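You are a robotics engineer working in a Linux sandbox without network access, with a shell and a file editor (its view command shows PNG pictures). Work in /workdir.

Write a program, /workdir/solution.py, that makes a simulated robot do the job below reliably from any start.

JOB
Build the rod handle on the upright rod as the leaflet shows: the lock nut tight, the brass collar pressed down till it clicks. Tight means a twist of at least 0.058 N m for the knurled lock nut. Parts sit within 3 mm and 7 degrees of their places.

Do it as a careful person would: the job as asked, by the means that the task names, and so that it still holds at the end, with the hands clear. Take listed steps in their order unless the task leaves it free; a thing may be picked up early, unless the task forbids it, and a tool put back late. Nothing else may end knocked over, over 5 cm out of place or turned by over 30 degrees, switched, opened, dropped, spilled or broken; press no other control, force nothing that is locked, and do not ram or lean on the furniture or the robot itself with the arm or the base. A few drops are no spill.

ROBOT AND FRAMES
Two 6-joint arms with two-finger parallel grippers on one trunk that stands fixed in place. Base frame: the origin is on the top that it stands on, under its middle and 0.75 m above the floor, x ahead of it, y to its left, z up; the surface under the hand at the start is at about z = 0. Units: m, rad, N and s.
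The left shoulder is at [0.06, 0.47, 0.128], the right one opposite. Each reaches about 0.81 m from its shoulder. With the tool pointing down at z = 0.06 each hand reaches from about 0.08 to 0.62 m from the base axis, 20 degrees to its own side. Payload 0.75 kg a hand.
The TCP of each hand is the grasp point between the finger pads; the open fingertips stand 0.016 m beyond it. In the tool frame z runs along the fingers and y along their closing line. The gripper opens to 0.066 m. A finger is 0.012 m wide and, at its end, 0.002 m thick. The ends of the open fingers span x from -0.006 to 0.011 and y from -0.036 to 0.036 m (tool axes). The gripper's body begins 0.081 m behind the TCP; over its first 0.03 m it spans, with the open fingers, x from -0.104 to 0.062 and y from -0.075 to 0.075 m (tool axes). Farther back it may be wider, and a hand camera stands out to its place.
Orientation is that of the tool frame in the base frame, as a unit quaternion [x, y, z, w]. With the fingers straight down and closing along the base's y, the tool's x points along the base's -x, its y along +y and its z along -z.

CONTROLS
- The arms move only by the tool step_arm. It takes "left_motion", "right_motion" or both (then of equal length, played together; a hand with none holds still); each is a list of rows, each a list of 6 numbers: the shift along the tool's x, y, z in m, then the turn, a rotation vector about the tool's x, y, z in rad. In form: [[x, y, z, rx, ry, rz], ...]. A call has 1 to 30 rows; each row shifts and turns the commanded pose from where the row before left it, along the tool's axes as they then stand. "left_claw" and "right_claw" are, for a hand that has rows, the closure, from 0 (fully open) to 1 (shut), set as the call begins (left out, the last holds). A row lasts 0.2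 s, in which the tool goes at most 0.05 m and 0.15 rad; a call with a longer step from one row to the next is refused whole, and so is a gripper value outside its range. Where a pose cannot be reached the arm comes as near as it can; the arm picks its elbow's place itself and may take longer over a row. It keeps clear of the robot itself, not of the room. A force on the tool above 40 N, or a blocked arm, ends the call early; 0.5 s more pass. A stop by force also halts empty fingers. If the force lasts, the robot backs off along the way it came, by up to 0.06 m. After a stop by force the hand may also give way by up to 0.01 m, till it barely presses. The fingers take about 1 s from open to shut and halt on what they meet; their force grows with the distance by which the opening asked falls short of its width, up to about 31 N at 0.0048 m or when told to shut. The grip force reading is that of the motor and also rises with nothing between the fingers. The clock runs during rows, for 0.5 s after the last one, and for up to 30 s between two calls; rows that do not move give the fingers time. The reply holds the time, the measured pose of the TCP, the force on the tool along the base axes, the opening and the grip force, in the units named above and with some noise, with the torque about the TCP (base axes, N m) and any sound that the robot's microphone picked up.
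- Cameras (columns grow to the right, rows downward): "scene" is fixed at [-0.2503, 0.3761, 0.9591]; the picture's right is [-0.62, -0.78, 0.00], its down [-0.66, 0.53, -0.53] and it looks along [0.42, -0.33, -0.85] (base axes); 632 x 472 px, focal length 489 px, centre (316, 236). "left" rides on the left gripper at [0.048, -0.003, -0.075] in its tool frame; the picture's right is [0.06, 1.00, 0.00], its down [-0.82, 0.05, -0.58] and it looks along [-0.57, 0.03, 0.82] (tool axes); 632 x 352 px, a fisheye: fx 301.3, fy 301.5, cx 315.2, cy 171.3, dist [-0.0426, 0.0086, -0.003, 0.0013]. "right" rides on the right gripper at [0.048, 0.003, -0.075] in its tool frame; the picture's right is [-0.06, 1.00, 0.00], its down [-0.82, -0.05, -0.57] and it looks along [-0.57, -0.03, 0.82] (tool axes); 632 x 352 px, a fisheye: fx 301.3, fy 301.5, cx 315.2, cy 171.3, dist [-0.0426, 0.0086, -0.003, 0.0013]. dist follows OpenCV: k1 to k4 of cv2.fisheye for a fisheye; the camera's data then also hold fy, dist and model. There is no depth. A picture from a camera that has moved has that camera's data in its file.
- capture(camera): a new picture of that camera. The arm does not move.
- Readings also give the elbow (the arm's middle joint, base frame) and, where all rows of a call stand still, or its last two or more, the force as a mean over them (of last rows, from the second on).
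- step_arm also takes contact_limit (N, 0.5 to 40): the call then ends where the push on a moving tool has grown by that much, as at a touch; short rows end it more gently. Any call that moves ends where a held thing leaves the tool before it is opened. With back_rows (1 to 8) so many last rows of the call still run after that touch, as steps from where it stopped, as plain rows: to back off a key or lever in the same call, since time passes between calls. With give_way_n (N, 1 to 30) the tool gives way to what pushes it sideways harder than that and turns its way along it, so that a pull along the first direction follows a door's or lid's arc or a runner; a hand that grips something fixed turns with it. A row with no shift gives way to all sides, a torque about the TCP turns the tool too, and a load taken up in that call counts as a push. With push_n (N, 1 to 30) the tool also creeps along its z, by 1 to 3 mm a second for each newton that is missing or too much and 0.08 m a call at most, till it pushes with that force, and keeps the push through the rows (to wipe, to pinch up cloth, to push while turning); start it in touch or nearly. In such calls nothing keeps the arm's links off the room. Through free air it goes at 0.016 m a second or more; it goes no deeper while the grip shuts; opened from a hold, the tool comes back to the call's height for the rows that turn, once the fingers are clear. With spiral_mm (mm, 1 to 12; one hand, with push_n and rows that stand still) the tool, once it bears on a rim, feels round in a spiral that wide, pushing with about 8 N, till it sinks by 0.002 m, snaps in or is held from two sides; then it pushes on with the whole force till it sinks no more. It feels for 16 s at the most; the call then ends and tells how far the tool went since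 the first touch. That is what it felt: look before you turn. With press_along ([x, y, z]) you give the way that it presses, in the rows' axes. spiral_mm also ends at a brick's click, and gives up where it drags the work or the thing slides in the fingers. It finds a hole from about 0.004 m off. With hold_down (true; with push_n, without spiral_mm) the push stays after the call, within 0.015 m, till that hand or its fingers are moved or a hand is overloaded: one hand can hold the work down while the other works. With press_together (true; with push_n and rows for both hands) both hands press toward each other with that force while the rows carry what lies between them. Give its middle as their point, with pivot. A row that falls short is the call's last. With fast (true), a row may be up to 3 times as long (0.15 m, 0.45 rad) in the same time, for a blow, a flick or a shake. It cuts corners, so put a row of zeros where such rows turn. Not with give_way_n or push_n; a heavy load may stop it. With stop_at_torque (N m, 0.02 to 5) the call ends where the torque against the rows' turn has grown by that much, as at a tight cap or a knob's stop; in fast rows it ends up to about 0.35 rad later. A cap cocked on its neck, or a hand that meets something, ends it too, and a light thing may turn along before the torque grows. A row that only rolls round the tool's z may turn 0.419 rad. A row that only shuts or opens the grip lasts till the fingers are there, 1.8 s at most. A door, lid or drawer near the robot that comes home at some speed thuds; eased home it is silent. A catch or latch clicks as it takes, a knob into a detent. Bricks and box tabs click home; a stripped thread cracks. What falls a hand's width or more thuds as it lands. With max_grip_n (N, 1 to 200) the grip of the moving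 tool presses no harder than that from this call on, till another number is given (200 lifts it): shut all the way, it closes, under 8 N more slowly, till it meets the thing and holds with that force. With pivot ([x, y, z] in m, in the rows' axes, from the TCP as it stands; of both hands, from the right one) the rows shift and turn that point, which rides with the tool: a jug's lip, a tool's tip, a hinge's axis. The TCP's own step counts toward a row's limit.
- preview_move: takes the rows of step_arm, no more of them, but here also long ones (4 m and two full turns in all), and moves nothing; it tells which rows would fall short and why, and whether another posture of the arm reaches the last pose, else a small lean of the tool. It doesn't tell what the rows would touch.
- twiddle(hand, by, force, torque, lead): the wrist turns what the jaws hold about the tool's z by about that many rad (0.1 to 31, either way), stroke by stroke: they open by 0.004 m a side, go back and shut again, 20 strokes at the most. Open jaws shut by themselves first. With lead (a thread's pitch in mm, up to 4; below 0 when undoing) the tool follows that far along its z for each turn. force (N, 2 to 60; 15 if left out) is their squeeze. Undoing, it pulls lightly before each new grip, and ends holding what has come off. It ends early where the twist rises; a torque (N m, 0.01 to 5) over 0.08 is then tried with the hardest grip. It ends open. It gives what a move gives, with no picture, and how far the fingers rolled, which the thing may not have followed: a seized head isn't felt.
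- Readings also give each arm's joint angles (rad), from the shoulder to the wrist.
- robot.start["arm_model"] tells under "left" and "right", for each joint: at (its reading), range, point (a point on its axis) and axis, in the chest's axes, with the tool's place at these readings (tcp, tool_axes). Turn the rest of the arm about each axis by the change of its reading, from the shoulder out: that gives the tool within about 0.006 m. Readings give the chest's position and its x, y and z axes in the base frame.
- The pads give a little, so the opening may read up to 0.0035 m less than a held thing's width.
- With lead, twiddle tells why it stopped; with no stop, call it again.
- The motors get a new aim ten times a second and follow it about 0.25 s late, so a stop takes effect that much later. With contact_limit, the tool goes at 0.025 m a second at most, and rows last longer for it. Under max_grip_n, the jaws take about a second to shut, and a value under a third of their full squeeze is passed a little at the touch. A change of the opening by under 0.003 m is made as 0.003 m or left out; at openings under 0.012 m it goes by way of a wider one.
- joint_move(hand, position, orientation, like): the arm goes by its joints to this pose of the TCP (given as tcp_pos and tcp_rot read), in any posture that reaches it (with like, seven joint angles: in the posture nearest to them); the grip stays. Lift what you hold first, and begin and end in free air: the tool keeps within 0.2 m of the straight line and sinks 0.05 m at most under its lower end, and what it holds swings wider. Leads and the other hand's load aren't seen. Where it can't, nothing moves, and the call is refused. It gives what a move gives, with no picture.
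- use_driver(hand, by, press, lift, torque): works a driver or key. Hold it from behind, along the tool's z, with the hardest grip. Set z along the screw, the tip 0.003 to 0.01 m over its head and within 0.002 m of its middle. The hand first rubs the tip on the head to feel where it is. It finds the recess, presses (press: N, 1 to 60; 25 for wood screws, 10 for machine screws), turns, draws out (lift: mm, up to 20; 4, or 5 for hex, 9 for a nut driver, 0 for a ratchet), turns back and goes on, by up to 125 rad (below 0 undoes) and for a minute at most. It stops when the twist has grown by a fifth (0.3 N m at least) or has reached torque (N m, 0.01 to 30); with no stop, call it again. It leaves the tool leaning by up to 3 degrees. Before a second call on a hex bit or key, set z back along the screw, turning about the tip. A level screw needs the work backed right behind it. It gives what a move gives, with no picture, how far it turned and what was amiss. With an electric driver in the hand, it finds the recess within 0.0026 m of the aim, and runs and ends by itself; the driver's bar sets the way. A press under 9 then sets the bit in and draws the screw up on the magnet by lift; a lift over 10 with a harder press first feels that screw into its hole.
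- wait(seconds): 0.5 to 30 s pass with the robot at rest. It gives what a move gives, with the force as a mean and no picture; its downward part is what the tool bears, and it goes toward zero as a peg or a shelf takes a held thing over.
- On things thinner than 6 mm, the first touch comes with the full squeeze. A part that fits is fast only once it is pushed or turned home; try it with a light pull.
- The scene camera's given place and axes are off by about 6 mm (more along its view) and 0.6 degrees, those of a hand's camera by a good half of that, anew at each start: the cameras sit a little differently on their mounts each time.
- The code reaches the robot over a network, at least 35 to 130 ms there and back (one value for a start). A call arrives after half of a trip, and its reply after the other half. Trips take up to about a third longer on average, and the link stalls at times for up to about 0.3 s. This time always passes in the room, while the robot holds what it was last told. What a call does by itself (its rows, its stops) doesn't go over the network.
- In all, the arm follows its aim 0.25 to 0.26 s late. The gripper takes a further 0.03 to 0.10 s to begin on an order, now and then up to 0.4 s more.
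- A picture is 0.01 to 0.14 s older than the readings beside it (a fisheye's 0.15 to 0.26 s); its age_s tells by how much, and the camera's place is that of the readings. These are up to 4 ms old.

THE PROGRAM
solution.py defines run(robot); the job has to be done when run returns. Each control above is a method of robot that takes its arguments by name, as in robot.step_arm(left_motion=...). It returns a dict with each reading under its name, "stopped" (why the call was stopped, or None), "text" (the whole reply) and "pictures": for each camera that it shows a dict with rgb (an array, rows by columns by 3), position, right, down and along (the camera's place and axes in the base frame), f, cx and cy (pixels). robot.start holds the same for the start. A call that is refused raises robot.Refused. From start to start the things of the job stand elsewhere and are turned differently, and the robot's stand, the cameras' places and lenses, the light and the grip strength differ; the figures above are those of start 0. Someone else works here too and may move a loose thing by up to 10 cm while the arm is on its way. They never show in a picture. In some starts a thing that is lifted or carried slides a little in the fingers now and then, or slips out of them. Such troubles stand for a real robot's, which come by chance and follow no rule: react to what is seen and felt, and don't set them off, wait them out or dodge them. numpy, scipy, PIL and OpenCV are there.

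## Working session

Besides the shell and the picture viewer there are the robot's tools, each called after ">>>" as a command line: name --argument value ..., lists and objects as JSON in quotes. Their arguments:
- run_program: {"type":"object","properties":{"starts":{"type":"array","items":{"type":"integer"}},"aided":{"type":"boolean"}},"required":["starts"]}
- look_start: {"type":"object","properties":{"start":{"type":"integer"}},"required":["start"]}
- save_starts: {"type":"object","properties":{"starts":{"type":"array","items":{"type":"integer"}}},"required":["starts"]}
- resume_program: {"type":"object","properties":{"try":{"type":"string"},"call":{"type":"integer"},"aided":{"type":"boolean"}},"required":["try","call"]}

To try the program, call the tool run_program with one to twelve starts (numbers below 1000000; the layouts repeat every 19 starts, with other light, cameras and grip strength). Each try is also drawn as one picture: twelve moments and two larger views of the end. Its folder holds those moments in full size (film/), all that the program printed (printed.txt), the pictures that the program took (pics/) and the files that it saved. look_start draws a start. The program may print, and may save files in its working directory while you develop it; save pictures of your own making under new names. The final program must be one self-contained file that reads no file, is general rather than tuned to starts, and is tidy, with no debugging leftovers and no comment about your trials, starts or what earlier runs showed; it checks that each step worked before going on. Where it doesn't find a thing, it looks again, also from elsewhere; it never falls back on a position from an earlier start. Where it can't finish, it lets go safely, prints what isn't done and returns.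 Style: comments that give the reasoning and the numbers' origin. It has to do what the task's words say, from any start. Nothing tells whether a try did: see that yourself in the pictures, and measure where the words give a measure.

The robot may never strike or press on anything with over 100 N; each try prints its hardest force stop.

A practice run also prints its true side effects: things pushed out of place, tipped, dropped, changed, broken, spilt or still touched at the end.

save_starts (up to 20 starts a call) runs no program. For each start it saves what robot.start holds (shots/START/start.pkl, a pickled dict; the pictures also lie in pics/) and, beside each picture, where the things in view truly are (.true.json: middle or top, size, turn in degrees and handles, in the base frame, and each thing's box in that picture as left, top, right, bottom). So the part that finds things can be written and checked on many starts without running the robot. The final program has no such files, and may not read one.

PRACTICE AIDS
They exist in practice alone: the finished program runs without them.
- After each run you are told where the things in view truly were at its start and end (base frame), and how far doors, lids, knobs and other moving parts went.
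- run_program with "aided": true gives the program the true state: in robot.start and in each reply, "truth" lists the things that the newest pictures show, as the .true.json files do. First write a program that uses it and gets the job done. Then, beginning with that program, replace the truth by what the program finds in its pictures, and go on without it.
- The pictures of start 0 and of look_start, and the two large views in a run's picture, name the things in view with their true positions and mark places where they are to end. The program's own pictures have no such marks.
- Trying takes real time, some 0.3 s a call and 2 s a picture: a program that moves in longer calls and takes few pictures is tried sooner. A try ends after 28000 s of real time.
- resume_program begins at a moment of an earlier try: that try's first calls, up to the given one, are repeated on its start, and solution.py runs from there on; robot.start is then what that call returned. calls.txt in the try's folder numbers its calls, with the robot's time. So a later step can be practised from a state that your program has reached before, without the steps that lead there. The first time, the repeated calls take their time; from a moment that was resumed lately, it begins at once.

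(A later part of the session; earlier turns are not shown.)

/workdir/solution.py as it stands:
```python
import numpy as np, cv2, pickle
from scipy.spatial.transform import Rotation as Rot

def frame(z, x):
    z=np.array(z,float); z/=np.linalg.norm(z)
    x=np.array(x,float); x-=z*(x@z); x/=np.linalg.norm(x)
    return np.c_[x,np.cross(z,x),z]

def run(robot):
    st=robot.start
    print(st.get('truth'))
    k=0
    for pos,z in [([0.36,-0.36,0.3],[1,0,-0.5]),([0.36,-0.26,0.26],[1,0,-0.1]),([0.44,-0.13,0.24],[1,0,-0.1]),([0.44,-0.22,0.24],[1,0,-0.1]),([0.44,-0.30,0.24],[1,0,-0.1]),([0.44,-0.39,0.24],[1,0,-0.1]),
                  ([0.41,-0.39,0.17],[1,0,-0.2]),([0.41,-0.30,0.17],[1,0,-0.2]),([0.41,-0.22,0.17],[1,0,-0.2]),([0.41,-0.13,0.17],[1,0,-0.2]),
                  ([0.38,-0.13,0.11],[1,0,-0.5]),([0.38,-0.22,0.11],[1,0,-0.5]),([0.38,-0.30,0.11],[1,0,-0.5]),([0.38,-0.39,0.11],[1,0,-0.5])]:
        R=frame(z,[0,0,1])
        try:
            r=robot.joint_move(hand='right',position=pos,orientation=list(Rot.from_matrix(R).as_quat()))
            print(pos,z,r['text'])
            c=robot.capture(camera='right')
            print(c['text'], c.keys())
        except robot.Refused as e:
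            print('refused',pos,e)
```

```bash
cd /workdir && python3 - <<'E'
import cv2,glob,numpy as np
def c(n,x0,y0,x1,y1,s=4):
    im=cv2.imread(f'runs/003_start11/pics/{n}_right.png')[y0:y1,x0:x1]
    im=(255*(im/255.)**0.7).astype(np.uint8)
    return cv2.resize(im,None,fx=s,fy=s,interpolation=cv2.INTER_CUBIC)
a=np.hstack([c('020',190,20,430,200),c('018',270,20,510,200)])
b=np.hstack([c('029',190,10,430,190),c('022',300,10,540,190)])
cv2.imwrite('v/a.png',np.vstack([a,b]))
E
head -c 3000 runs/003_start11/printed.txt
```

```text
[{'name': 'rubber butt ring', 'centre': [0.199, 0.245, 0.016], 'size': [0.032, 0.03, 0.012], 'yaw': -173.0, 'tilt': 0, 'foot_top_z': [0.01, 0.022]}, {'name': 'pale cork ring', 'centre': [0.123, 0.168, 0.016], 'size': [0.03, 0.029, 0.013], 'yaw': 163.0, 'tilt': 0, 'foot_top_z': [0.01, 0.023]}, {'name': 'pale cork ring', 'centre': [0.299, 0.225, 0.016], 'size': [0.03, 0.029, 0.013], 'yaw': -135.0, 'tilt': 0, 'foot_top_z': [0.01, 0.023]}, {'name': 'dark cork ring', 'centre': [0.029, 0.115, 0.006], 'size': [0.03, 0.029, 0.013], 'yaw': -170.0, 'tilt': 0, 'foot_top_z': [0.0, 0.013]}, {'name': 'pale cork ring', 'centre': [0.279, -0.065, 0.016], 'size': [0.03, 0.029, 0.013], 'yaw': 159.0, 'tilt': 0, 'foot_top_z': [0.01, 0.023]}, {'name': 'dark cork ring', 'centre': [0.026, 0.235, 0.006], 'size': [0.03, 0.029, 0.013], 'yaw': -108.0, 'tilt': 0, 'foot_top_z': [0.0, 0.013]}, {'name': 'reel seat', 'centre': [0.275, -0.176, 0.043], 'size': [0.027, 0.026, 0.066], 'yaw': -172.0, 'tilt': 0, 'foot_top_z': [0.01, 0.076]}, {'name': 'sliding hood', 'centre': [0.021, -0.12, 0.007], 'size': [0.027, 0.027, 0.014], 'yaw': 2.0, 'tilt': 0, 'foot_top_z': [0.0, 0.014]}, {'name': 'dark cork ring', 'centre': [0.294, 0.131, 0.016], 'size': [0.03, 0.029, 0.013], 'yaw': 44.0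, 'tilt': 0, 'foot_top_z': [0.01, 0.023]}, {'name': 'pale cork ring', 'centre': [0.019, 0.316, 0.006], 'size': [0.03, 0.029, 0.013], 'yaw': 76.0, 'tilt': 0, 'foot_top_z': [0.0, 0.013]}, {'name': 'cork nose cone', 'centre': [0.227, -0.135, 0.02], 'size': [0.03, 0.029, 0.02], 'yaw': -173.0, 'tilt': 0, 'foot_top_z': [0.01, 0.03]}, {'name': 'knurled lock nut', 'centre': [0.144, -0.262, 0.016], 'size': [0.028, 0.028, 0.011], 'yaw': -113.0, 'tilt': 0, 'foot_top_z': [0.01, 0.021]}, {'name': 'brass collar', 'centre': [0.203, -0.097, 0.015], 'size': [0.018, 0.017, 0.009], 'yaw': -165.0, 'tilt': 0, 'foot_top_z': [0.01, 0.019]}, {'name': 'leaflet', 'centre': [0.499, -0.263, 0.133], 'size': [0.42, 0.193, 0.265], 'yaw': -92.0, 'tilt': 0, 'foot_top_z': [0.0, 0.265]}, {'name': 'paint box', 'centre': [0.449, -0.69, 0.008], 'size': [0.165, 0.134, 0.016], 'yaw': -175.0, 'tilt': 0, 'foot_top_z': [0.0, 0.016]}, {'name': 'art brush', 'centre': [0.644, -0.682, 0.126], 'size': [0.225, 0.009, 0.01], 'yaw': 108.0, 'tilt': 84, 'foot_top_z': [0.014, 0.239]}]
[0.36, -0.36, 0.3] [1, 0, -0.5] time: 2.2
left_tcp_pos: [0.3124, 0.2779, 0.2602]
left_tcp_rot: [0.001, 1.0, 0.004, -0.004]
left_ft_force: [-2.0, 1.3, -2.9]
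left_ft_torque: [-0.11, -0.25, -0.01]
left_opening: 0.0661
left_gripper_force: 0.1
left_joint angles: [0.649, -0.129, 0.0, 1.609, 0.0, 1.672, 0.648]
left_elbow: [0.0761, 0.4579, 0.433]
right_tcp_pos: [0.3622, -0.3595, 0.293]
right_tcp_rot: [0.856, -0.006, 0.517, 0.005]
right_ft_force: [6.6, 5.9, 4.7]
right_ft_torque: [-0.02, 0.2, -0.32]
right_opening: 0.0661
right_gripper_force: 0.0
right_joint angles: [0.735, -0.637, 0.0, 2.271, -0.96, 0.829, -1.969]
right_elbow: [-0.0369, -0.5579, 0.4049]
chest position: [-0.0001, 0.0, 0.1279]
```

View /workdir/v/a.png

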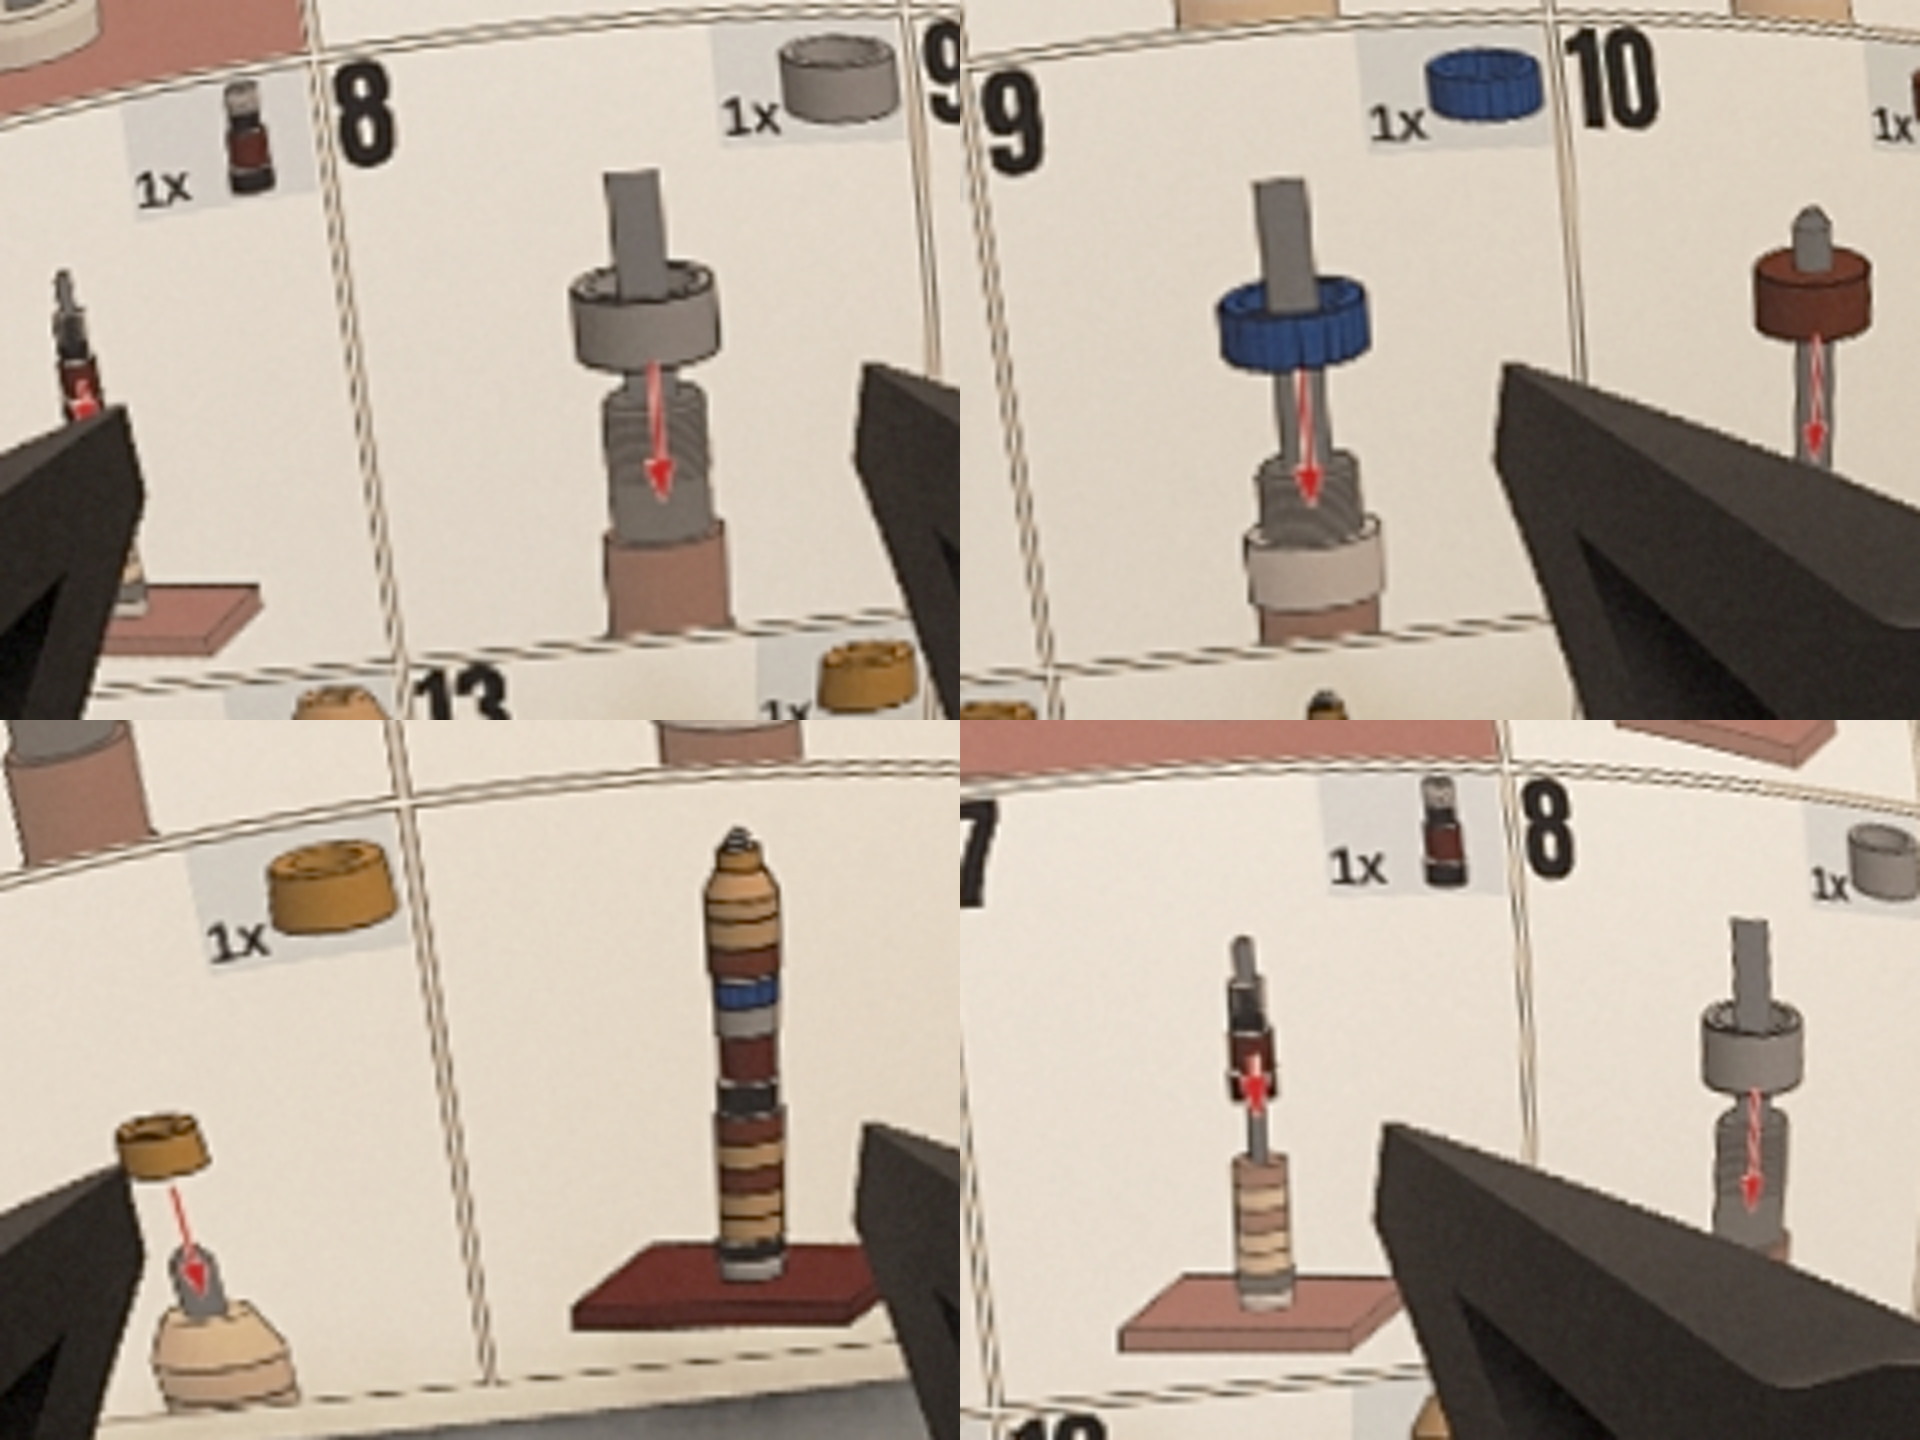

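```bash
cd /workdir && mkdir -p dev && cat > dev/kin.py <<'E'
import numpy as np, cv2, pickle, time
from scipy.spatial.transform import Rotation as Rot

SIDE={'left':1.0,'right':-1.0}
UPPER=np.hypot(0.06,0.30); UPPER_A=np.arctan2(0.06,0.30); FORE=0.30; HAND=0.20
LO=np.array([-3.054,-1.815,0.035,-3.054,-1.832,-3.054]); HI=np.array([3.054,1.221,3.106,3.054,2.199,3.054])
def unit(v):
    v=np.asarray(v,float); return v/np.linalg.norm(v,axis=-1,keepdims=True)
def Rz(a): c,s=np.cos(a),np.sin(a); return np.array([[c,-s,0],[s,c,0],[0,0,1.]])
def Ry(a): c,s=np.cos(a),np.sin(a); return np.array([[c,0,s],[0,1.,0],[-s,0,c]])
def Rx(a): c,s=np.cos(a),np.sin(a); return np.array([[1.,0,0],[0,c,-s],[0,s,c]])
def frame(z,x):
    z=unit(z); x=np.array(x,float); x=unit(x-z*(x@z)); return np.c_[x,np.cross(z,x),z]
def shoulder(h): return np.array([0.06,0.47*SIDE[h],0.128])
def fk(h,q,full=False):
    m=-SIDE[h]
    R=Rz(m*q[0])@Ry(q[1]); e=shoulder(h)+R@[0.06,0,0.30]
    R=R@Ry(q[2]); w=e+R[:,2]*FORE
    R=R@Rz(m*q[3])@Ry(q[4])@Rz(m*q[5]); p=w+R[:,2]*HAND
    return (p,R,e,w) if full else (p,R)
def wrap(a): return (a+np.pi)%(2*np.pi)-np.pi
def ik(h,p,R,margin=0.03):
    m=-SIDE[h]; w=np.asarray(p)-HAND*R[:,2]-shoulder(h); d=np.linalg.norm(w)
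    c=(d*d-UPPER**2-FORE**2)/(2*UPPER*FORE)
    if abs(c)>1: return []
    b=np.arccos(c); az=np.arctan2(w[1],w[0])
    q2=np.arctan2(np.hypot(w[0],w[1]),w[2])-np.arctan2(FORE*np.sin(b),UPPER+FORE*c)-UPPER_A; q3=b+UPPER_A
    W=(Rz(az)@Ry(q2+q3)).T@R; out=[]
    for s in (1,-1):
        q=np.array([m*az,q2,q3,m*np.arctan2(s*W[1,2],s*W[0,2]),s*np.arccos(np.clip(W[2,2],-1,1)),m*np.arctan2(s*W[2,1],-s*W[2,0])])
        if np.all(q>LO+margin) and np.all(q<HI-margin): out.append(q)
    return out
def lean(az,tilt):
    "tool pointing along heading az, tilted from straight down; camera (tool x) on the upper/forward side"
    f=np.array([np.cos(az),np.sin(az),0]); z=f*np.sin(tilt)-np.array([0,0,np.cos(tilt)])
    return frame(z,f*np.cos(tilt)+np.array([0,0,np.sin(tilt)]))
def q6(r,h): return np.delete(np.array(r[h+'_joint angles']),2)
def pose(r,h): return np.array(r[h+'_tcp_pos']),Rot.from_quat(r[h+'_tcp_rot']).as_matrix()
class Dev:
    def __init__(s,robot):
        s.robot=robot; s.r=robot.start; s.cmd={h:pose(s.r,h) for h in SIDE}; s.log=[]
    def note(s,kind,r,**k):
        s.log.append(dict(kind=kind,r=r,cmd=dict(s.cmd),state={a:b for a,b in s.r.items() if a!='pictures'},**k))
    def jm(s,h,p,R,q=None):
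        kw={} if q is None else dict(like=[float(v) for v in np.insert(q,2,0)])
        s.r=s.robot.joint_move(hand=h,position=[float(v) for v in p],orientation=Rot.from_matrix(R).as_quat().tolist(),**kw)
        s.cmd[h]=(np.array(p,float),R); s.note('jm',s.r,h=h); return s.r
    def go(s,h,p,R=None,step=0.03,rstep=0.12,still=0,claw=None,**kw):
        p0,R0=s.cmd[h]; R=R0 if R is None else R; p=np.array(p,float)
        rv=Rot.from_matrix(R0.T@R).as_rotvec(); n=int(max(1,np.ceil(np.linalg.norm(p-p0)/step),np.ceil(np.linalg.norm(rv)/rstep)))
        rows=[list((R0@Rot.from_rotvec(rv*i/n).as_matrix()).T@(p-p0)/n)+list(rv/n) for i in range(n)]+[[0]*6]*still
        if claw is not None: kw[h+'_claw']=claw
        for i in range(0,len(rows),30):
            s.r=s.robot.step_arm(**{h+'_motion':[[float(v) for v in r] for r in rows[i:i+30]]},**kw)
            if s.r['stopped']: print('STOP',s.r['stopped']); break
        s.cmd[h]=(p,R); s.note('go',s.r,h=h); return s.r
    def wait(s,t=0.5):
        s.r=s.robot.wait(seconds=t); s.note('wait',s.r); return s.r
    def cap(s,c,tag=''):
        r=s.robot.capture(camera=c); s.note('cap',r,cam=c,tag=tag); return r
    def err(s,h,tag=''):
        p,R=pose(s.r,h); pc,Rc=s.cmd[h]
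        print(tag,h,'t',s.r['time'],'p',p.round(4),'err',((p-pc)*1e3).round(1),np.degrees(Rot.from_matrix(R@Rc.T).as_rotvec()).round(1),'F',s.r[h+'_ft_force'],'open',s.r[h+'_opening'],s.r[h+'_gripper_force'],list(s.r.get('pictures',{})))
    def save(s,n='log.pkl'): pickle.dump(s.log,open(n,'wb'))
E
cat > dev/e1.py <<'E'
def run(robot):
    d=Dev(robot); D=np.radians
    for h in SIDE:
        p,R=fk(h,q6(d.r,h)); print(p-pose(d.r,h)[0],Rot.from_matrix(R.T@pose(d.r,h)[1]).as_rotvec())
    try:
        # the right gripper seen from the side by the left camera
        d.jm('right',[0.36,-0.02,0.15],lean(np.pi,0)); d.wait(); d.err('right')
        d.jm('left',[0.36,0.2,0.33],lean(D(-90),D(100))); d.wait(); d.err('left'); d.cap('left')
        d.go('right',[0.36,-0.02,0.15],lean(np.pi*0.75,0)); d.err('right'); d.cap('left')
        d.go('right',[0.36,-0.02,0.15],lean(np.pi*1.5,0)); d.err('right'); d.cap('left')
        d.go('right',[0.36,-0.02,0.15],claw=0.55,still=4); d.err('right'); d.cap('left'); d.cap('right')
        d.go('right',[0.36,-0.02,0.15],claw=1,still=4); d.err('right'); d.cap('left'); d.cap('right')
        d.go('right',[0.36,-0.02,0.15],lean(np.pi,0),claw=0,still=4); d.err('right')
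        for k in range(5):
            d.go('right',d.cmd['right'][0]+[0,0,0.001],still=2); d.err('right','up1')
        for k in range(8):
            d.go('right',d.cmd['right'][0]+[0,0,-0.002],still=2); d.err('right','dn2')
        for k in range(8):
            d.go('right',d.cmd['right'][0]+[-0.001,0,0],still=2); d.err('right','x-1')
        for k in range(8):
            d.go('right',d.cmd['right'][0]+[0.001,0,0],still=2); d.err('right','x+1')
        d.go('right',[0.30,-0.3,0.2]); d.err('right')
        d.jm('left',[0.183,0.05,0.27],lean(D(-110),D(80))); d.wait(); d.err('left'); d.cap('left')
        d.go('left',[0.183,0.03,0.265],lean(D(-110),D(50))); d.err('left'); d.cap('left')
        d.jm('right',[0.26,-0.21,0.1],lean(D(80),D(55))); d.wait(); d.err('right'); d.cap('right'); d.cap('scene')
        d.go('right',[0.22,-0.14,0.1],lean(D(100),D(45))); d.err('right'); d.cap('right')
        d.go('right',[0.15,-0.27,0.07],lean(D(130),D(35))); d.err('right'); d.cap('right')
        print(d.r['text'])
    finally: d.save()
E
cat dev/kin.py dev/e1.py > solution.py
```

```text
(no output)
```

>>> run_program --starts '[11]' --aided true

```text
start 11: the program crashed; ended at 3 s after 3 calls; force stops 0; side effects: none; picture: runs/004_start11/film.png
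truly, at the start (base frame, m): rubber butt ring middle [0.199, 0.245, 0.016], turned -173.0 degrees; pale cork ring middle [0.123, 0.168, 0.016], turned 163.0 degrees; pale cork ring middle [0.299, 0.225, 0.016], turned -135.0 degrees; dark cork ring middle [0.029, 0.115, 0.006], turned -170.0 degrees; pale cork ring middle [0.279, -0.065, 0.016], turned 159.0 degrees; dark cork ring middle [0.026, 0.235, 0.006], turned -108.0 degrees; reel seat middle [0.275, -0.176, 0.043], turned -172.0 degrees; sliding hood middle [0.021, -0.12, 0.007], turned 2.0 degrees; dark cork ring middle [0.294, 0.131, 0.016], turned 44.0 degrees; pale cork ring middle [0.019, 0.316, 0.006], turned 76.0 degrees; cork nose cone middle [0.227, -0.135, 0.02], turned -173.0 degrees; knurled lock nut middle [0.144, -0.262, 0.016], turned -113.0 degrees; brass collar middle [0.203, -0.097, 0.015], turned -165.0 degrees; leaflet middle [0.499, -0.263, 0.133], turned -92.0 degrees; paint box middle [0.449, -0.69, 0.008], turned -175.0 degrees; art brush middle [0.644, -0.682, 0.126], turned 108.0 degrees
truly, at the end (base frame, m): rubber butt ring middle [0.199, 0.245, 0.016], turned -173.0 degrees; pale cork ring middle [0.123, 0.168, 0.016], turned 163.0 degrees; pale cork ring middle [0.299, 0.225, 0.016], turned -135.0 degrees; dark cork ring middle [0.029, 0.115, 0.006], turned -170.0 degrees; pale cork ring middle [0.279, -0.065, 0.016], turned 159.0 degrees; dark cork ring middle [0.026, 0.235, 0.006], turned -108.0 degrees; reel seat middle [0.275, -0.176, 0.043], turned -172.0 degrees; sliding hood middle [0.021, -0.12, 0.007], turned 2.0 degrees; dark cork ring middle [0.294, 0.131, 0.016], turned 44.0 degrees; pale cork ring middle [0.019, 0.316, 0.006], turned 76.0 degrees; cork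 nose cone middle [0.227, -0.135, 0.02], turned -173.0 degrees; knurled lock nut middle [0.144, -0.262, 0.016], turned -113.0 degrees; brass collar middle [0.203, -0.097, 0.015], turned -165.0 degrees; rod stand middle [0.183, 0.0, 0.125], turned -90.0 degrees; rod work board middle [0.183, 0.0, 0.008], turned -90.0 degrees; leaflet middle [0.499, -0.263, 0.133], turned -92.0 degrees
[ 0.00066441  0.00021833 -0.0001594 ] [-0.00171924 -0.00229686  0.00098565]
[ 0.00050297  0.00037408 -0.00013285] [ 9.95200049e-06 -1.40721446e-03  1.17023851e-03]
 right t 3.0 p [ 0.3612 -0.0219  0.1424] err [ 1.2 -1.9 -7.6] [-0.6  0.3  0. ] F [-4.5, -7.3, -1.0] open 0.0661 0.0 []
Traceback (most recent call last):
  File "solution.py", line 72, in run
    d.jm('left',[0.36,0.2,0.33],lean(D(-90),D(100))); d.wait(); d.err('left'); d.cap('left')
    ~~~~^^^^^^^^^^^^^^^^^^^^^^^^^^^^^^^^^^^^^^^^^^^^
  File "solution.py", line 46, in jm
    s.r=s.robot.joint_move(hand=h,position=[float(v) for v in p],orientation=Rot.from_matrix(R).as_quat().tolist(),**kw)
        ~~~~~~~~~~~~~~~~~~^^^^^^^^^^^^^^^^^^^^^^^^^^^^^^^^^^^^^^^^^^^^^^^^^^^^^^^^^^^^^^^^^^^^^^^^^^^^^^^^^^^^^^^^^^^^^^
Refused: it found no way there; nothing moved
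```

```bash
cd /workdir && python3 - <<'E'
import re
s=open('dev/e1.py').read()
s=s.replace("d.jm('left',[0.36,0.2,0.33],lean(D(-90),D(100)))","d.jm('left',[0.36,0.2,0.23],lean(D(90),D(-55)))")
s=s.replace("d.jm('left',[0.183,0.05,0.27],lean(D(-110),D(80))); d.wait()","d.go('left',[0.183,0.02,0.26],lean(D(100),D(-55))); d.wait()")
s=s.replace("d.go('left',[0.183,0.03,0.265],lean(D(-110),D(50))); d.err('left'); d.cap('left')","d.go('left',[0.183,0.03,0.08],lean(D(100),D(-50))); d.err('left'); d.cap('left'); d.go('left',[0.183,0.15,0.2])")
open('dev/e1.py','w').write(s)
exec(open('dev/kin.py').read())
D=np.radians
print(ik('left',[0.36,0.2,0.23],lean(D(90),D(-55))),ik('left',[0.183,0.03,0.08],lean(D(100),D(-50))))
print(ik('right',[0.26,-0.21,0.1],lean(D(80),D(55))),ik('right',[0.22,-0.14,0.1],lean(D(100),D(45))),ik('right',[0.15,-0.27,0.07],lean(D(130),D(35))))
E
cat dev/kin.py dev/e1.py > solution.py
```

```text
[array([ 0.34014376, -0.09486638,  1.96204704,  1.02523369,  1.12752928,
       -1.63308262]), array([ 0.34014376, -0.09486638,  1.96204704, -2.11635897, -1.12752928,
        1.50851003])] [array([ 1.24897525,  0.10733283,  2.24489295,  2.17350594,  0.13689403,
       -2.27298081]), array([ 1.24897525,  0.10733283,  2.24489295, -0.96808671, -0.13689403,
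        0.86861184])]
[array([ 0.52190714, -0.22021444,  2.61004621,  1.55829713,  0.6795535 ,
        0.98565444]), array([ 0.52190714, -0.22021444,  2.61004621, -1.58329553, -0.6795535 ,
       -2.15593821])] [array([ 0.80183644, -0.08678276,  2.34623544,  1.11281842,  0.69223111,
        1.36742635]), array([ 0.80183644, -0.08678276,  2.34623544, -2.02877423, -0.69223111,
       -1.7741663 ])] [array([ 0.60043293, -0.2826445 ,  2.57870408,  0.72056967,  1.04546184,
        1.03690708]), array([ 0.60043293, -0.2826445 ,  2.57870408, -2.42102298, -1.04546184,
       -2.10468557])]
```

>>> run_program --starts '[11]' --aided true

```text
start 11: the program ran to its end; ended at 74 s after 60 calls; force stops 0; side effects: none; picture: runs/005_start11/film.png
truly, at the start (base frame, m): rubber butt ring middle [0.199, 0.245, 0.016], turned -173.0 degrees; pale cork ring middle [0.123, 0.168, 0.016], turned 163.0 degrees; pale cork ring middle [0.299, 0.225, 0.016], turned -135.0 degrees; dark cork ring middle [0.029, 0.115, 0.006], turned -170.0 degrees; pale cork ring middle [0.279, -0.065, 0.016], turned 159.0 degrees; dark cork ring middle [0.026, 0.235, 0.006], turned -108.0 degrees; reel seat middle [0.275, -0.176, 0.043], turned -172.0 degrees; sliding hood middle [0.021, -0.12, 0.007], turned 2.0 degrees; dark cork ring middle [0.294, 0.131, 0.016], turned 44.0 degrees; pale cork ring middle [0.019, 0.316, 0.006], turned 76.0 degrees; cork nose cone middle [0.227, -0.135, 0.02], turned -173.0 degrees; knurled lock nut middle [0.144, -0.262, 0.016], turned -113.0 degrees; brass collar middle [0.203, -0.097, 0.015], turned -165.0 degrees; leaflet middle [0.499, -0.263, 0.133], turned -92.0 degrees; paint box middle [0.449, -0.69, 0.008], turned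 -175.0 degrees; art brush middle [0.644, -0.682, 0.126], turned 108.0 degrees
truly, at the end (base frame, m): pale cork ring middle [0.123, 0.168, 0.016], turned 163.0 degrees; dark cork ring middle [0.029, 0.115, 0.006], turned -170.0 degrees; pale cork ring middle [0.279, -0.065, 0.016], turned 159.0 degrees; dark cork ring middle [0.026, 0.235, 0.006], turned -108.0 degrees; reel seat middle [0.275, -0.176, 0.043], turned -172.0 degrees; sliding hood middle [0.021, -0.12, 0.007], turned 2.0 degrees; dark cork ring middle [0.294, 0.131, 0.016], turned 44.0 degrees; pale cork ring middle [0.019, 0.316, 0.006], turned 76.0 degrees; cork nose cone middle [0.227, -0.135, 0.02], turned -173.0 degrees; knurled lock nut middle [0.144, -0.262, 0.016], turned -113.0 degrees; brass collar middle [0.203, -0.097, 0.015], turned -165.0 degrees; rod stand middle [0.183, 0.0, 0.125], turned -90.0 degrees; rod work board middle [0.183, 0.0, 0.008], turned -90.0 degrees; leaflet middle [0.499, -0.263, 0.133], turned -92.0 degrees
1 right t 48.2 p [ 0.3526 -0.0223  0.115 ] err [ -0.4  -2.3 -24. ] [-2.3  1.5  0.1] F [3.1, 3.7, -3.2] open 0.0661 0.1 []
x+1 right t 49.4 p [ 0.3533 -0.0212  0.1179] err [ -0.7  -1.2 -21.1] [-1.9  1.4  0.1] F [-4.1, -6.4, -7.6] open 0.0661 0.0 []
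x+1 right t 50.6 p [ 0.3537 -0.0207  0.1204] err [ -1.3  -0.7 -18.6] [-1.9  1.1  0.1] F [-5.3, -8.1, -6.0] open 0.0661 0.1 []
x+1 right t 51.8 p [ 0.3538 -0.0207  0.1208] err [ -2.2  -0.7 -18.2] [-1.8  1.1  0.1] F [-1.0, 0.4, -2.2] open 0.0661 0.0 []
x+1 right t 53.0 p [ 0.3548 -0.0211  0.1213] err [ -2.2  -1.1 -17.7] [-1.8  1.1  0.1] F [-4.2, -6.1, -5.2] open 0.0661 0.0 []
x+1 right t 54.2 p [ 0.356  -0.0205  0.1243] err [ -2.   -0.5 -14.7] [-1.5  1.   0.1] F [-9.1, -12.7, -6.4] open 0.0661 0.0 []
x+1 right t 55.4 p [ 0.3573 -0.0212  0.1245] err [ -1.7  -1.2 -14.5] [-1.4  1.   0.1] F [-8.4, -11.3, -6.2] open 0.0661 0.1 []
x+1 right t 56.5 p [ 0.3575 -0.0212  0.1248] err [ -2.5  -1.2 -14.2] [-1.4  0.9  0.1] F [-7.3, -11.2, -5.8] open 0.0661 0.0 []
 right t 59.1 p [ 0.3023 -0.2934  0.1907] err [ 2.3  6.6 -9.3] [-0.8  1.1  0.1] F [8.8, 8.0, 2.3] open 0.0661 0.1 []
 left t 62.6 p [0.1843 0.0205 0.2544] err [ 1.3  0.5 -5.6] [ 0.9  0.3 -0.1] F [-1.8, 9.1, -1.6] open 0.0661 0.1 []
 left t 64.8 p [0.1828 0.0268 0.0805] err [-0.2 -3.2  0.5] [ 0.3 -0.7 -0.6] F [-1.4, -2.5, 2.1] open 0.0661 0.1 []
 right t 70.2 p [ 0.2576 -0.2102  0.0921] err [-2.4 -0.2 -7.9] [-0.9  1.4  0.4] F [6.0, 3.4, -6.9] open 0.0661 0.1 []
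 right t 71.8 p [ 0.2179 -0.1433  0.0967] err [-2.1 -3.3 -3.3] [-0.2  0.4 -0.6] F [-7.7, -7.4, -0.3] open 0.0661 0.0 []
 right t 73.7 p [ 0.1478 -0.2686  0.064 ] err [-2.2  1.4 -6. ] [-0.6  0.9 -0.1] F [7.6, 7.8, -5.6] open 0.0661 0.1 []
time: 73.7
left_tcp_pos: [0.1833, 0.1479, 0.1905]
left_tcp_rot: [0.586, 0.696, -0.268, 0.315]
left_ft_force: [2.4, -7.1, -1.8]
left_ft_torque: [-0.15, -0.04, 0.09]
left_opening: 0.0661
left_gripper_force: 0.1
left_joint angles: [1.054, -0.471, 0.0, 2.384, 0.595, 0.48, -0.771]
left_elbow: [0.0192, 0.5421, 0.4221]
right_tcp_pos: [0.1478, -0.2686, 0.064]
right_tcp_rot: [0.406, 0.863, 0.12, -0.277]
right_ft_force: [7.6, 7.8, -5.6]
right_ft_torque: [0.06, -0.24, -0.25]
right_opening: 0.0661
right_gripper_force: 0.1
right_joint angles: [0.613, -0.253, 0.0, 2.581, 0.731, 1.028, 1.035]
right_elbow: [0.0461, -0.4801, 0.4329]
right joints allow a turn about the tool's z of: [1.92, -4.014]
chest position: [-0.0001, 0.0, 0.1279]
chest axes: [[1.0, 0.0, 0.0], [0.0, 1.0, 0.0], [0.0, 0.0, 1.0]]
```

```bash
cd /workdir && head -40 runs/005_start11/printed.txt | cut -c1-150; ls runs/005_start11; cat > dev/mont.py <<'E'
import cv2,sys,numpy as np
def mont(ims,out,cols=3,s=1,gamma=0.7):
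    ims=[cv2.imread(i) if isinstance(i,str) else i for i in ims]
    H=max(i.shape[0] for i in ims); W=max(i.shape[1] for i in ims)
    ims=[np.pad(i,((0,H-i.shape[0]),(0,W-i.shape[1]),(0,0))) for i in ims]
    while len(ims)%cols: ims.append(ims[0]*0)
    m=np.vstack([np.hstack(ims[i:i+cols]) for i in range(0,len(ims),cols)])
    m=(255*(m/255.)**gamma).astype(np.uint8)
    if s!=1: m=cv2.resize(m,None,fx=s,fy=s,interpolation=cv2.INTER_CUBIC if s>1 else cv2.INTER_AREA)
    cv2.imwrite(out,m)
if __name__=='__main__':
    mont(sys.argv[3:],'v/a.png',int(sys.argv[1]),float(sys.argv[2]))
E
python3 dev/mont.py 3 1 $(ls runs/005_start11/pics/*t.png | tail -n +3)
```

```text
[ 0.00066441  0.00021833 -0.0001594 ] [-0.00171924 -0.00229686  0.00098565]
[ 0.00050297  0.00037408 -0.00013285] [ 9.95200049e-06 -1.40721446e-03  1.17023851e-03]
 right t 3.0 p [ 0.3604 -0.0219  0.1427] err [ 0.4 -1.9 -7.3] [-0.5  0.3  0. ] F [-12.7, -19.4, -6.4] open 0.0661 0.0 []
 left t 6.5 p [0.3587 0.2    0.2266] err [-1.3  0.  -3.4] [ 0.5  0.3 -0.2] F [3.3, -1.2, 5.3] open 0.0661 0.0 []
 right t 8.6 p [ 0.3606 -0.0214  0.1415] err [ 0.6 -1.4 -8.5] [-0.9  0.6  0.3] F [-11.8, -18.2, -6.6] open 0.0661 0.1 []
 right t 13.2 p [ 0.3604 -0.0211  0.1412] err [ 0.4 -1.1 -8.8] [-0.8  0.6 -0.5] F [5.3, 7.2, 5.0] open 0.0661 0.1 []
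 right t 15.5 p [ 0.3604 -0.0211  0.1409] err [ 0.4 -1.1 -9.1] [-0.9  0.6 -0.2] F [-0.1, 0.9, 2.1] open 0.03 0.0 []
 right t 17.7 p [ 0.3603 -0.0212  0.1406] err [ 0.3 -1.2 -9.4] [-0.9  0.6 -0.2] F [-0.2, -0.3, 0.8] open 0.0 26.1 []
 right t 22.1 p [ 0.3598 -0.0213  0.142 ] err [-0.2 -1.3 -8. ] [-1.1  0.7  0.3] F [-4.9, -8.3, -1.2] open 0.0661 0.1 []
up1 right t 23.2 p [ 0.3598 -0.0213  0.1419] err [-0.2 -1.3 -9.1] [-1.1  0.7  0.2] F [-4.3, -6.9, -0.7] open 0.0661 0.0 []
up1 right t 24.4 p [ 0.36   -0.0214  0.1438] err [ 0.  -1.4 -8.2] [-1.   0.7  0.2] F [-12.2, -18.8, -6.0] open 0.0661 0.1 []
up1 right t 25.6 p [ 0.3598 -0.0215  0.144 ] err [-0.2 -1.5 -9. ] [-1.1  0.7  0.1] F [-12.3, -19.0, -5.9] open 0.0661 0.0 []
up1 right t 26.8 p [ 0.3599 -0.0214  0.1447] err [-0.1 -1.4 -9.3] [-1.   0.7  0.1] F [-6.5, -10.7, -3.9] open 0.0661 0.0 []
up1 right t 28.0 p [ 0.3599 -0.0212  0.1465] err [-0.1 -1.2 -8.5] [-0.9  0.6  0.1] F [-7.3, -10.0, -1.1] open 0.0661 0.1 []
dn2 right t 29.2 p [ 0.3601 -0.0207  0.1463] err [ 0.1 -0.7 -6.7] [-0.8  0.5  0.1] F [0.0, -1.0, 3.3] open 0.0661 0.1 []
dn2 right t 30.4 p [ 0.3603 -0.0208  0.144 ] err [ 0.3 -0.8 -7. ] [-0.9  0.6  0.1] F [3.4, 5.4, 5.4] open 0.0661 0.1 []
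dn2 right t 31.6 p [ 0.3599 -0.021   0.1398] err [-0.1 -1.  -9.2] [-1.1  0.7  0.1] F [6.2, 8.4, 5.7] open 0.0661 0.1 []
dn2 right t 32.8 p [ 0.3599 -0.0209  0.1396] err [-0.1 -0.9 -7.4] [-1.   0.7  0.1] F [-0.2, -2.0, 1.7] open 0.0661 0.2 []
dn2 right t 34.0 p [ 0.3598 -0.0209  0.1355] err [-0.2 -0.9 -9.5] [-1.1  0.7  0.1] F [6.5, 8.1, 4.7] open 0.0661 0.1 []
dn2 right t 35.1 p [ 0.3597 -0.0211  0.1317] err [ -0.3  -1.1 -11.3] [-1.1  0.8  0.1] F [4.0, 5.1, 4.4] open 0.0661 0.0 []
dn2 right t 36.3 p [ 0.36   -0.0208  0.1314] err [ 0.  -0.8 -9.6] [-1.1  0.8  0.1] F [5.1, 8.6, 5.2] open 0.0661 0.1 []
dn2 right t 37.5 p [ 0.3602 -0.0206  0.1298] err [ 0.2 -0.6 -9.2] [-1.1  0.7  0.1] F [5.7, 9.1, 5.6] open 0.0661 0.1 []
x-1 right t 38.7 p [ 0.36   -0.0211  0.1277] err [  1.   -1.1 -11.3] [-1.3  0.8  0.1] F [7.0, 10.0, 5.0] open 0.0661 0.0 []
x-1 right t 39.9 p [ 0.3588 -0.022   0.1233] err [  0.8  -2.  -15.7] [-1.6  1.   0. ] F [9.0, 12.9, 4.4] open 0.0661 0.1 []
x-1 right t 41.1 p [ 0.3579 -0.0216  0.1216] err [  0.9  -1.6 -17.4] [-1.7  1.   0. ] F [10.3, 14.2, 4.0] open 0.0661 0.2 []
x-1 right t 42.3 p [ 0.3561 -0.0214  0.1205] err [  0.1  -1.4 -18.5] [-1.8  1.1  0.1] F [11.9, 16.7, 4.0] open 0.0661 0.2 []
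x-1 right t 43.5 p [ 0.3549 -0.0222  0.1175] err [ -0.1  -2.2 -21.5] [-2.1  1.4  0.1] F [13.4, 19.8, 3.4] open 0.0661 0.1 []
x-1 right t 44.6 p [ 0.3548 -0.0222  0.1176] err [  0.8  -2.2 -21.4] [-2.1  1.4  0.1] F [11.8, 17.0, 3.6] open 0.0661 0.1 []
x-1 right t 45.8 p [ 0.3534 -0.0212  0.1177] err [  0.4  -1.2 -21.3] [-2.1  1.4  0.1] F [12.8, 18.3, 4.1] open 0.0661 0.1 []
x-1 right t 47.0 p [ 0.3526 -0.0224  0.1146] err [  0.6  -2.4 -24.4] [-2.4  1.6  0.1] F [13.7, 20.4, 2.7] open 0.0661 0.0 []
x+1 right t 48.2 p [ 0.3526 -0.0223  0.115 ] err [ -0.4  -2.3 -24. ] [-2.3  1.5  0.1] F [3.1, 3.7, -3.2] open 0.0661 0.1 []
x+1 right t 49.4 p [ 0.3533 -0.0212  0.1179] err [ -0.7  -1.2 -21.1] [-1.9  1.4  0.1] F [-4.1, -6.4, -7.6] open 0.0661 0.0 []
x+1 right t 50.6 p [ 0.3537 -0.0207  0.1204] err [ -1.3  -0.7 -18.6] [-1.9  1.1  0.1] F [-5.3, -8.1, -6.0] open 0.0661 0.1 []
x+1 right t 51.8 p [ 0.3538 -0.0207  0.1208] err [ -2.2  -0.7 -18.2] [-1.8  1.1  0.1] F [-1.0, 0.4, -2.2] open 0.0661 0.0 []
x+1 right t 53.0 p [ 0.3548 -0.0211  0.1213] err [ -2.2  -1.1 -17.7] [-1.8  1.1  0.1] F [-4.2, -6.1, -5.2] open 0.0661 0.0 []
x+1 right t 54.2 p [ 0.356  -0.0205  0.1243] err [ -2.   -0.5 -14.7] [-1.5  1.   0.1] F [-9.1, -12.7, -6.4] open 0.0661 0.0 []
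x+1 right t 55.4 p [ 0.3573 -0.0212  0.1245] err [ -1.7  -1.2 -14.5] [-1.4  1.   0.1] F [-8.4, -11.3, -6.2] open 0.0661 0.1 []
x+1 right t 56.5 p [ 0.3575 -0.0212  0.1248] err [ -2.5  -1.2 -14.2] [-1.4  0.9  0.1] F [-7.3, -11.2, -5.8] open 0.0661 0.0 []
 right t 59.1 p [ 0.3023 -0.2934  0.1907] err [ 2.3  6.6 -9.3] [-0.8  1.1  0.1] F [8.8, 8.0, 2.3] open 0.0661 0.1 []
 left t 62.6 p [0.1843 0.0205 0.2544] err [ 1.3  0.5 -5.6] [ 0.9  0.3 -0.1] F [-1.8, 9.1, -1.6] open 0.0661 0.1 []
calls.txt
film
film.png
log.pkl
pics
printed.txt
solution.py
```

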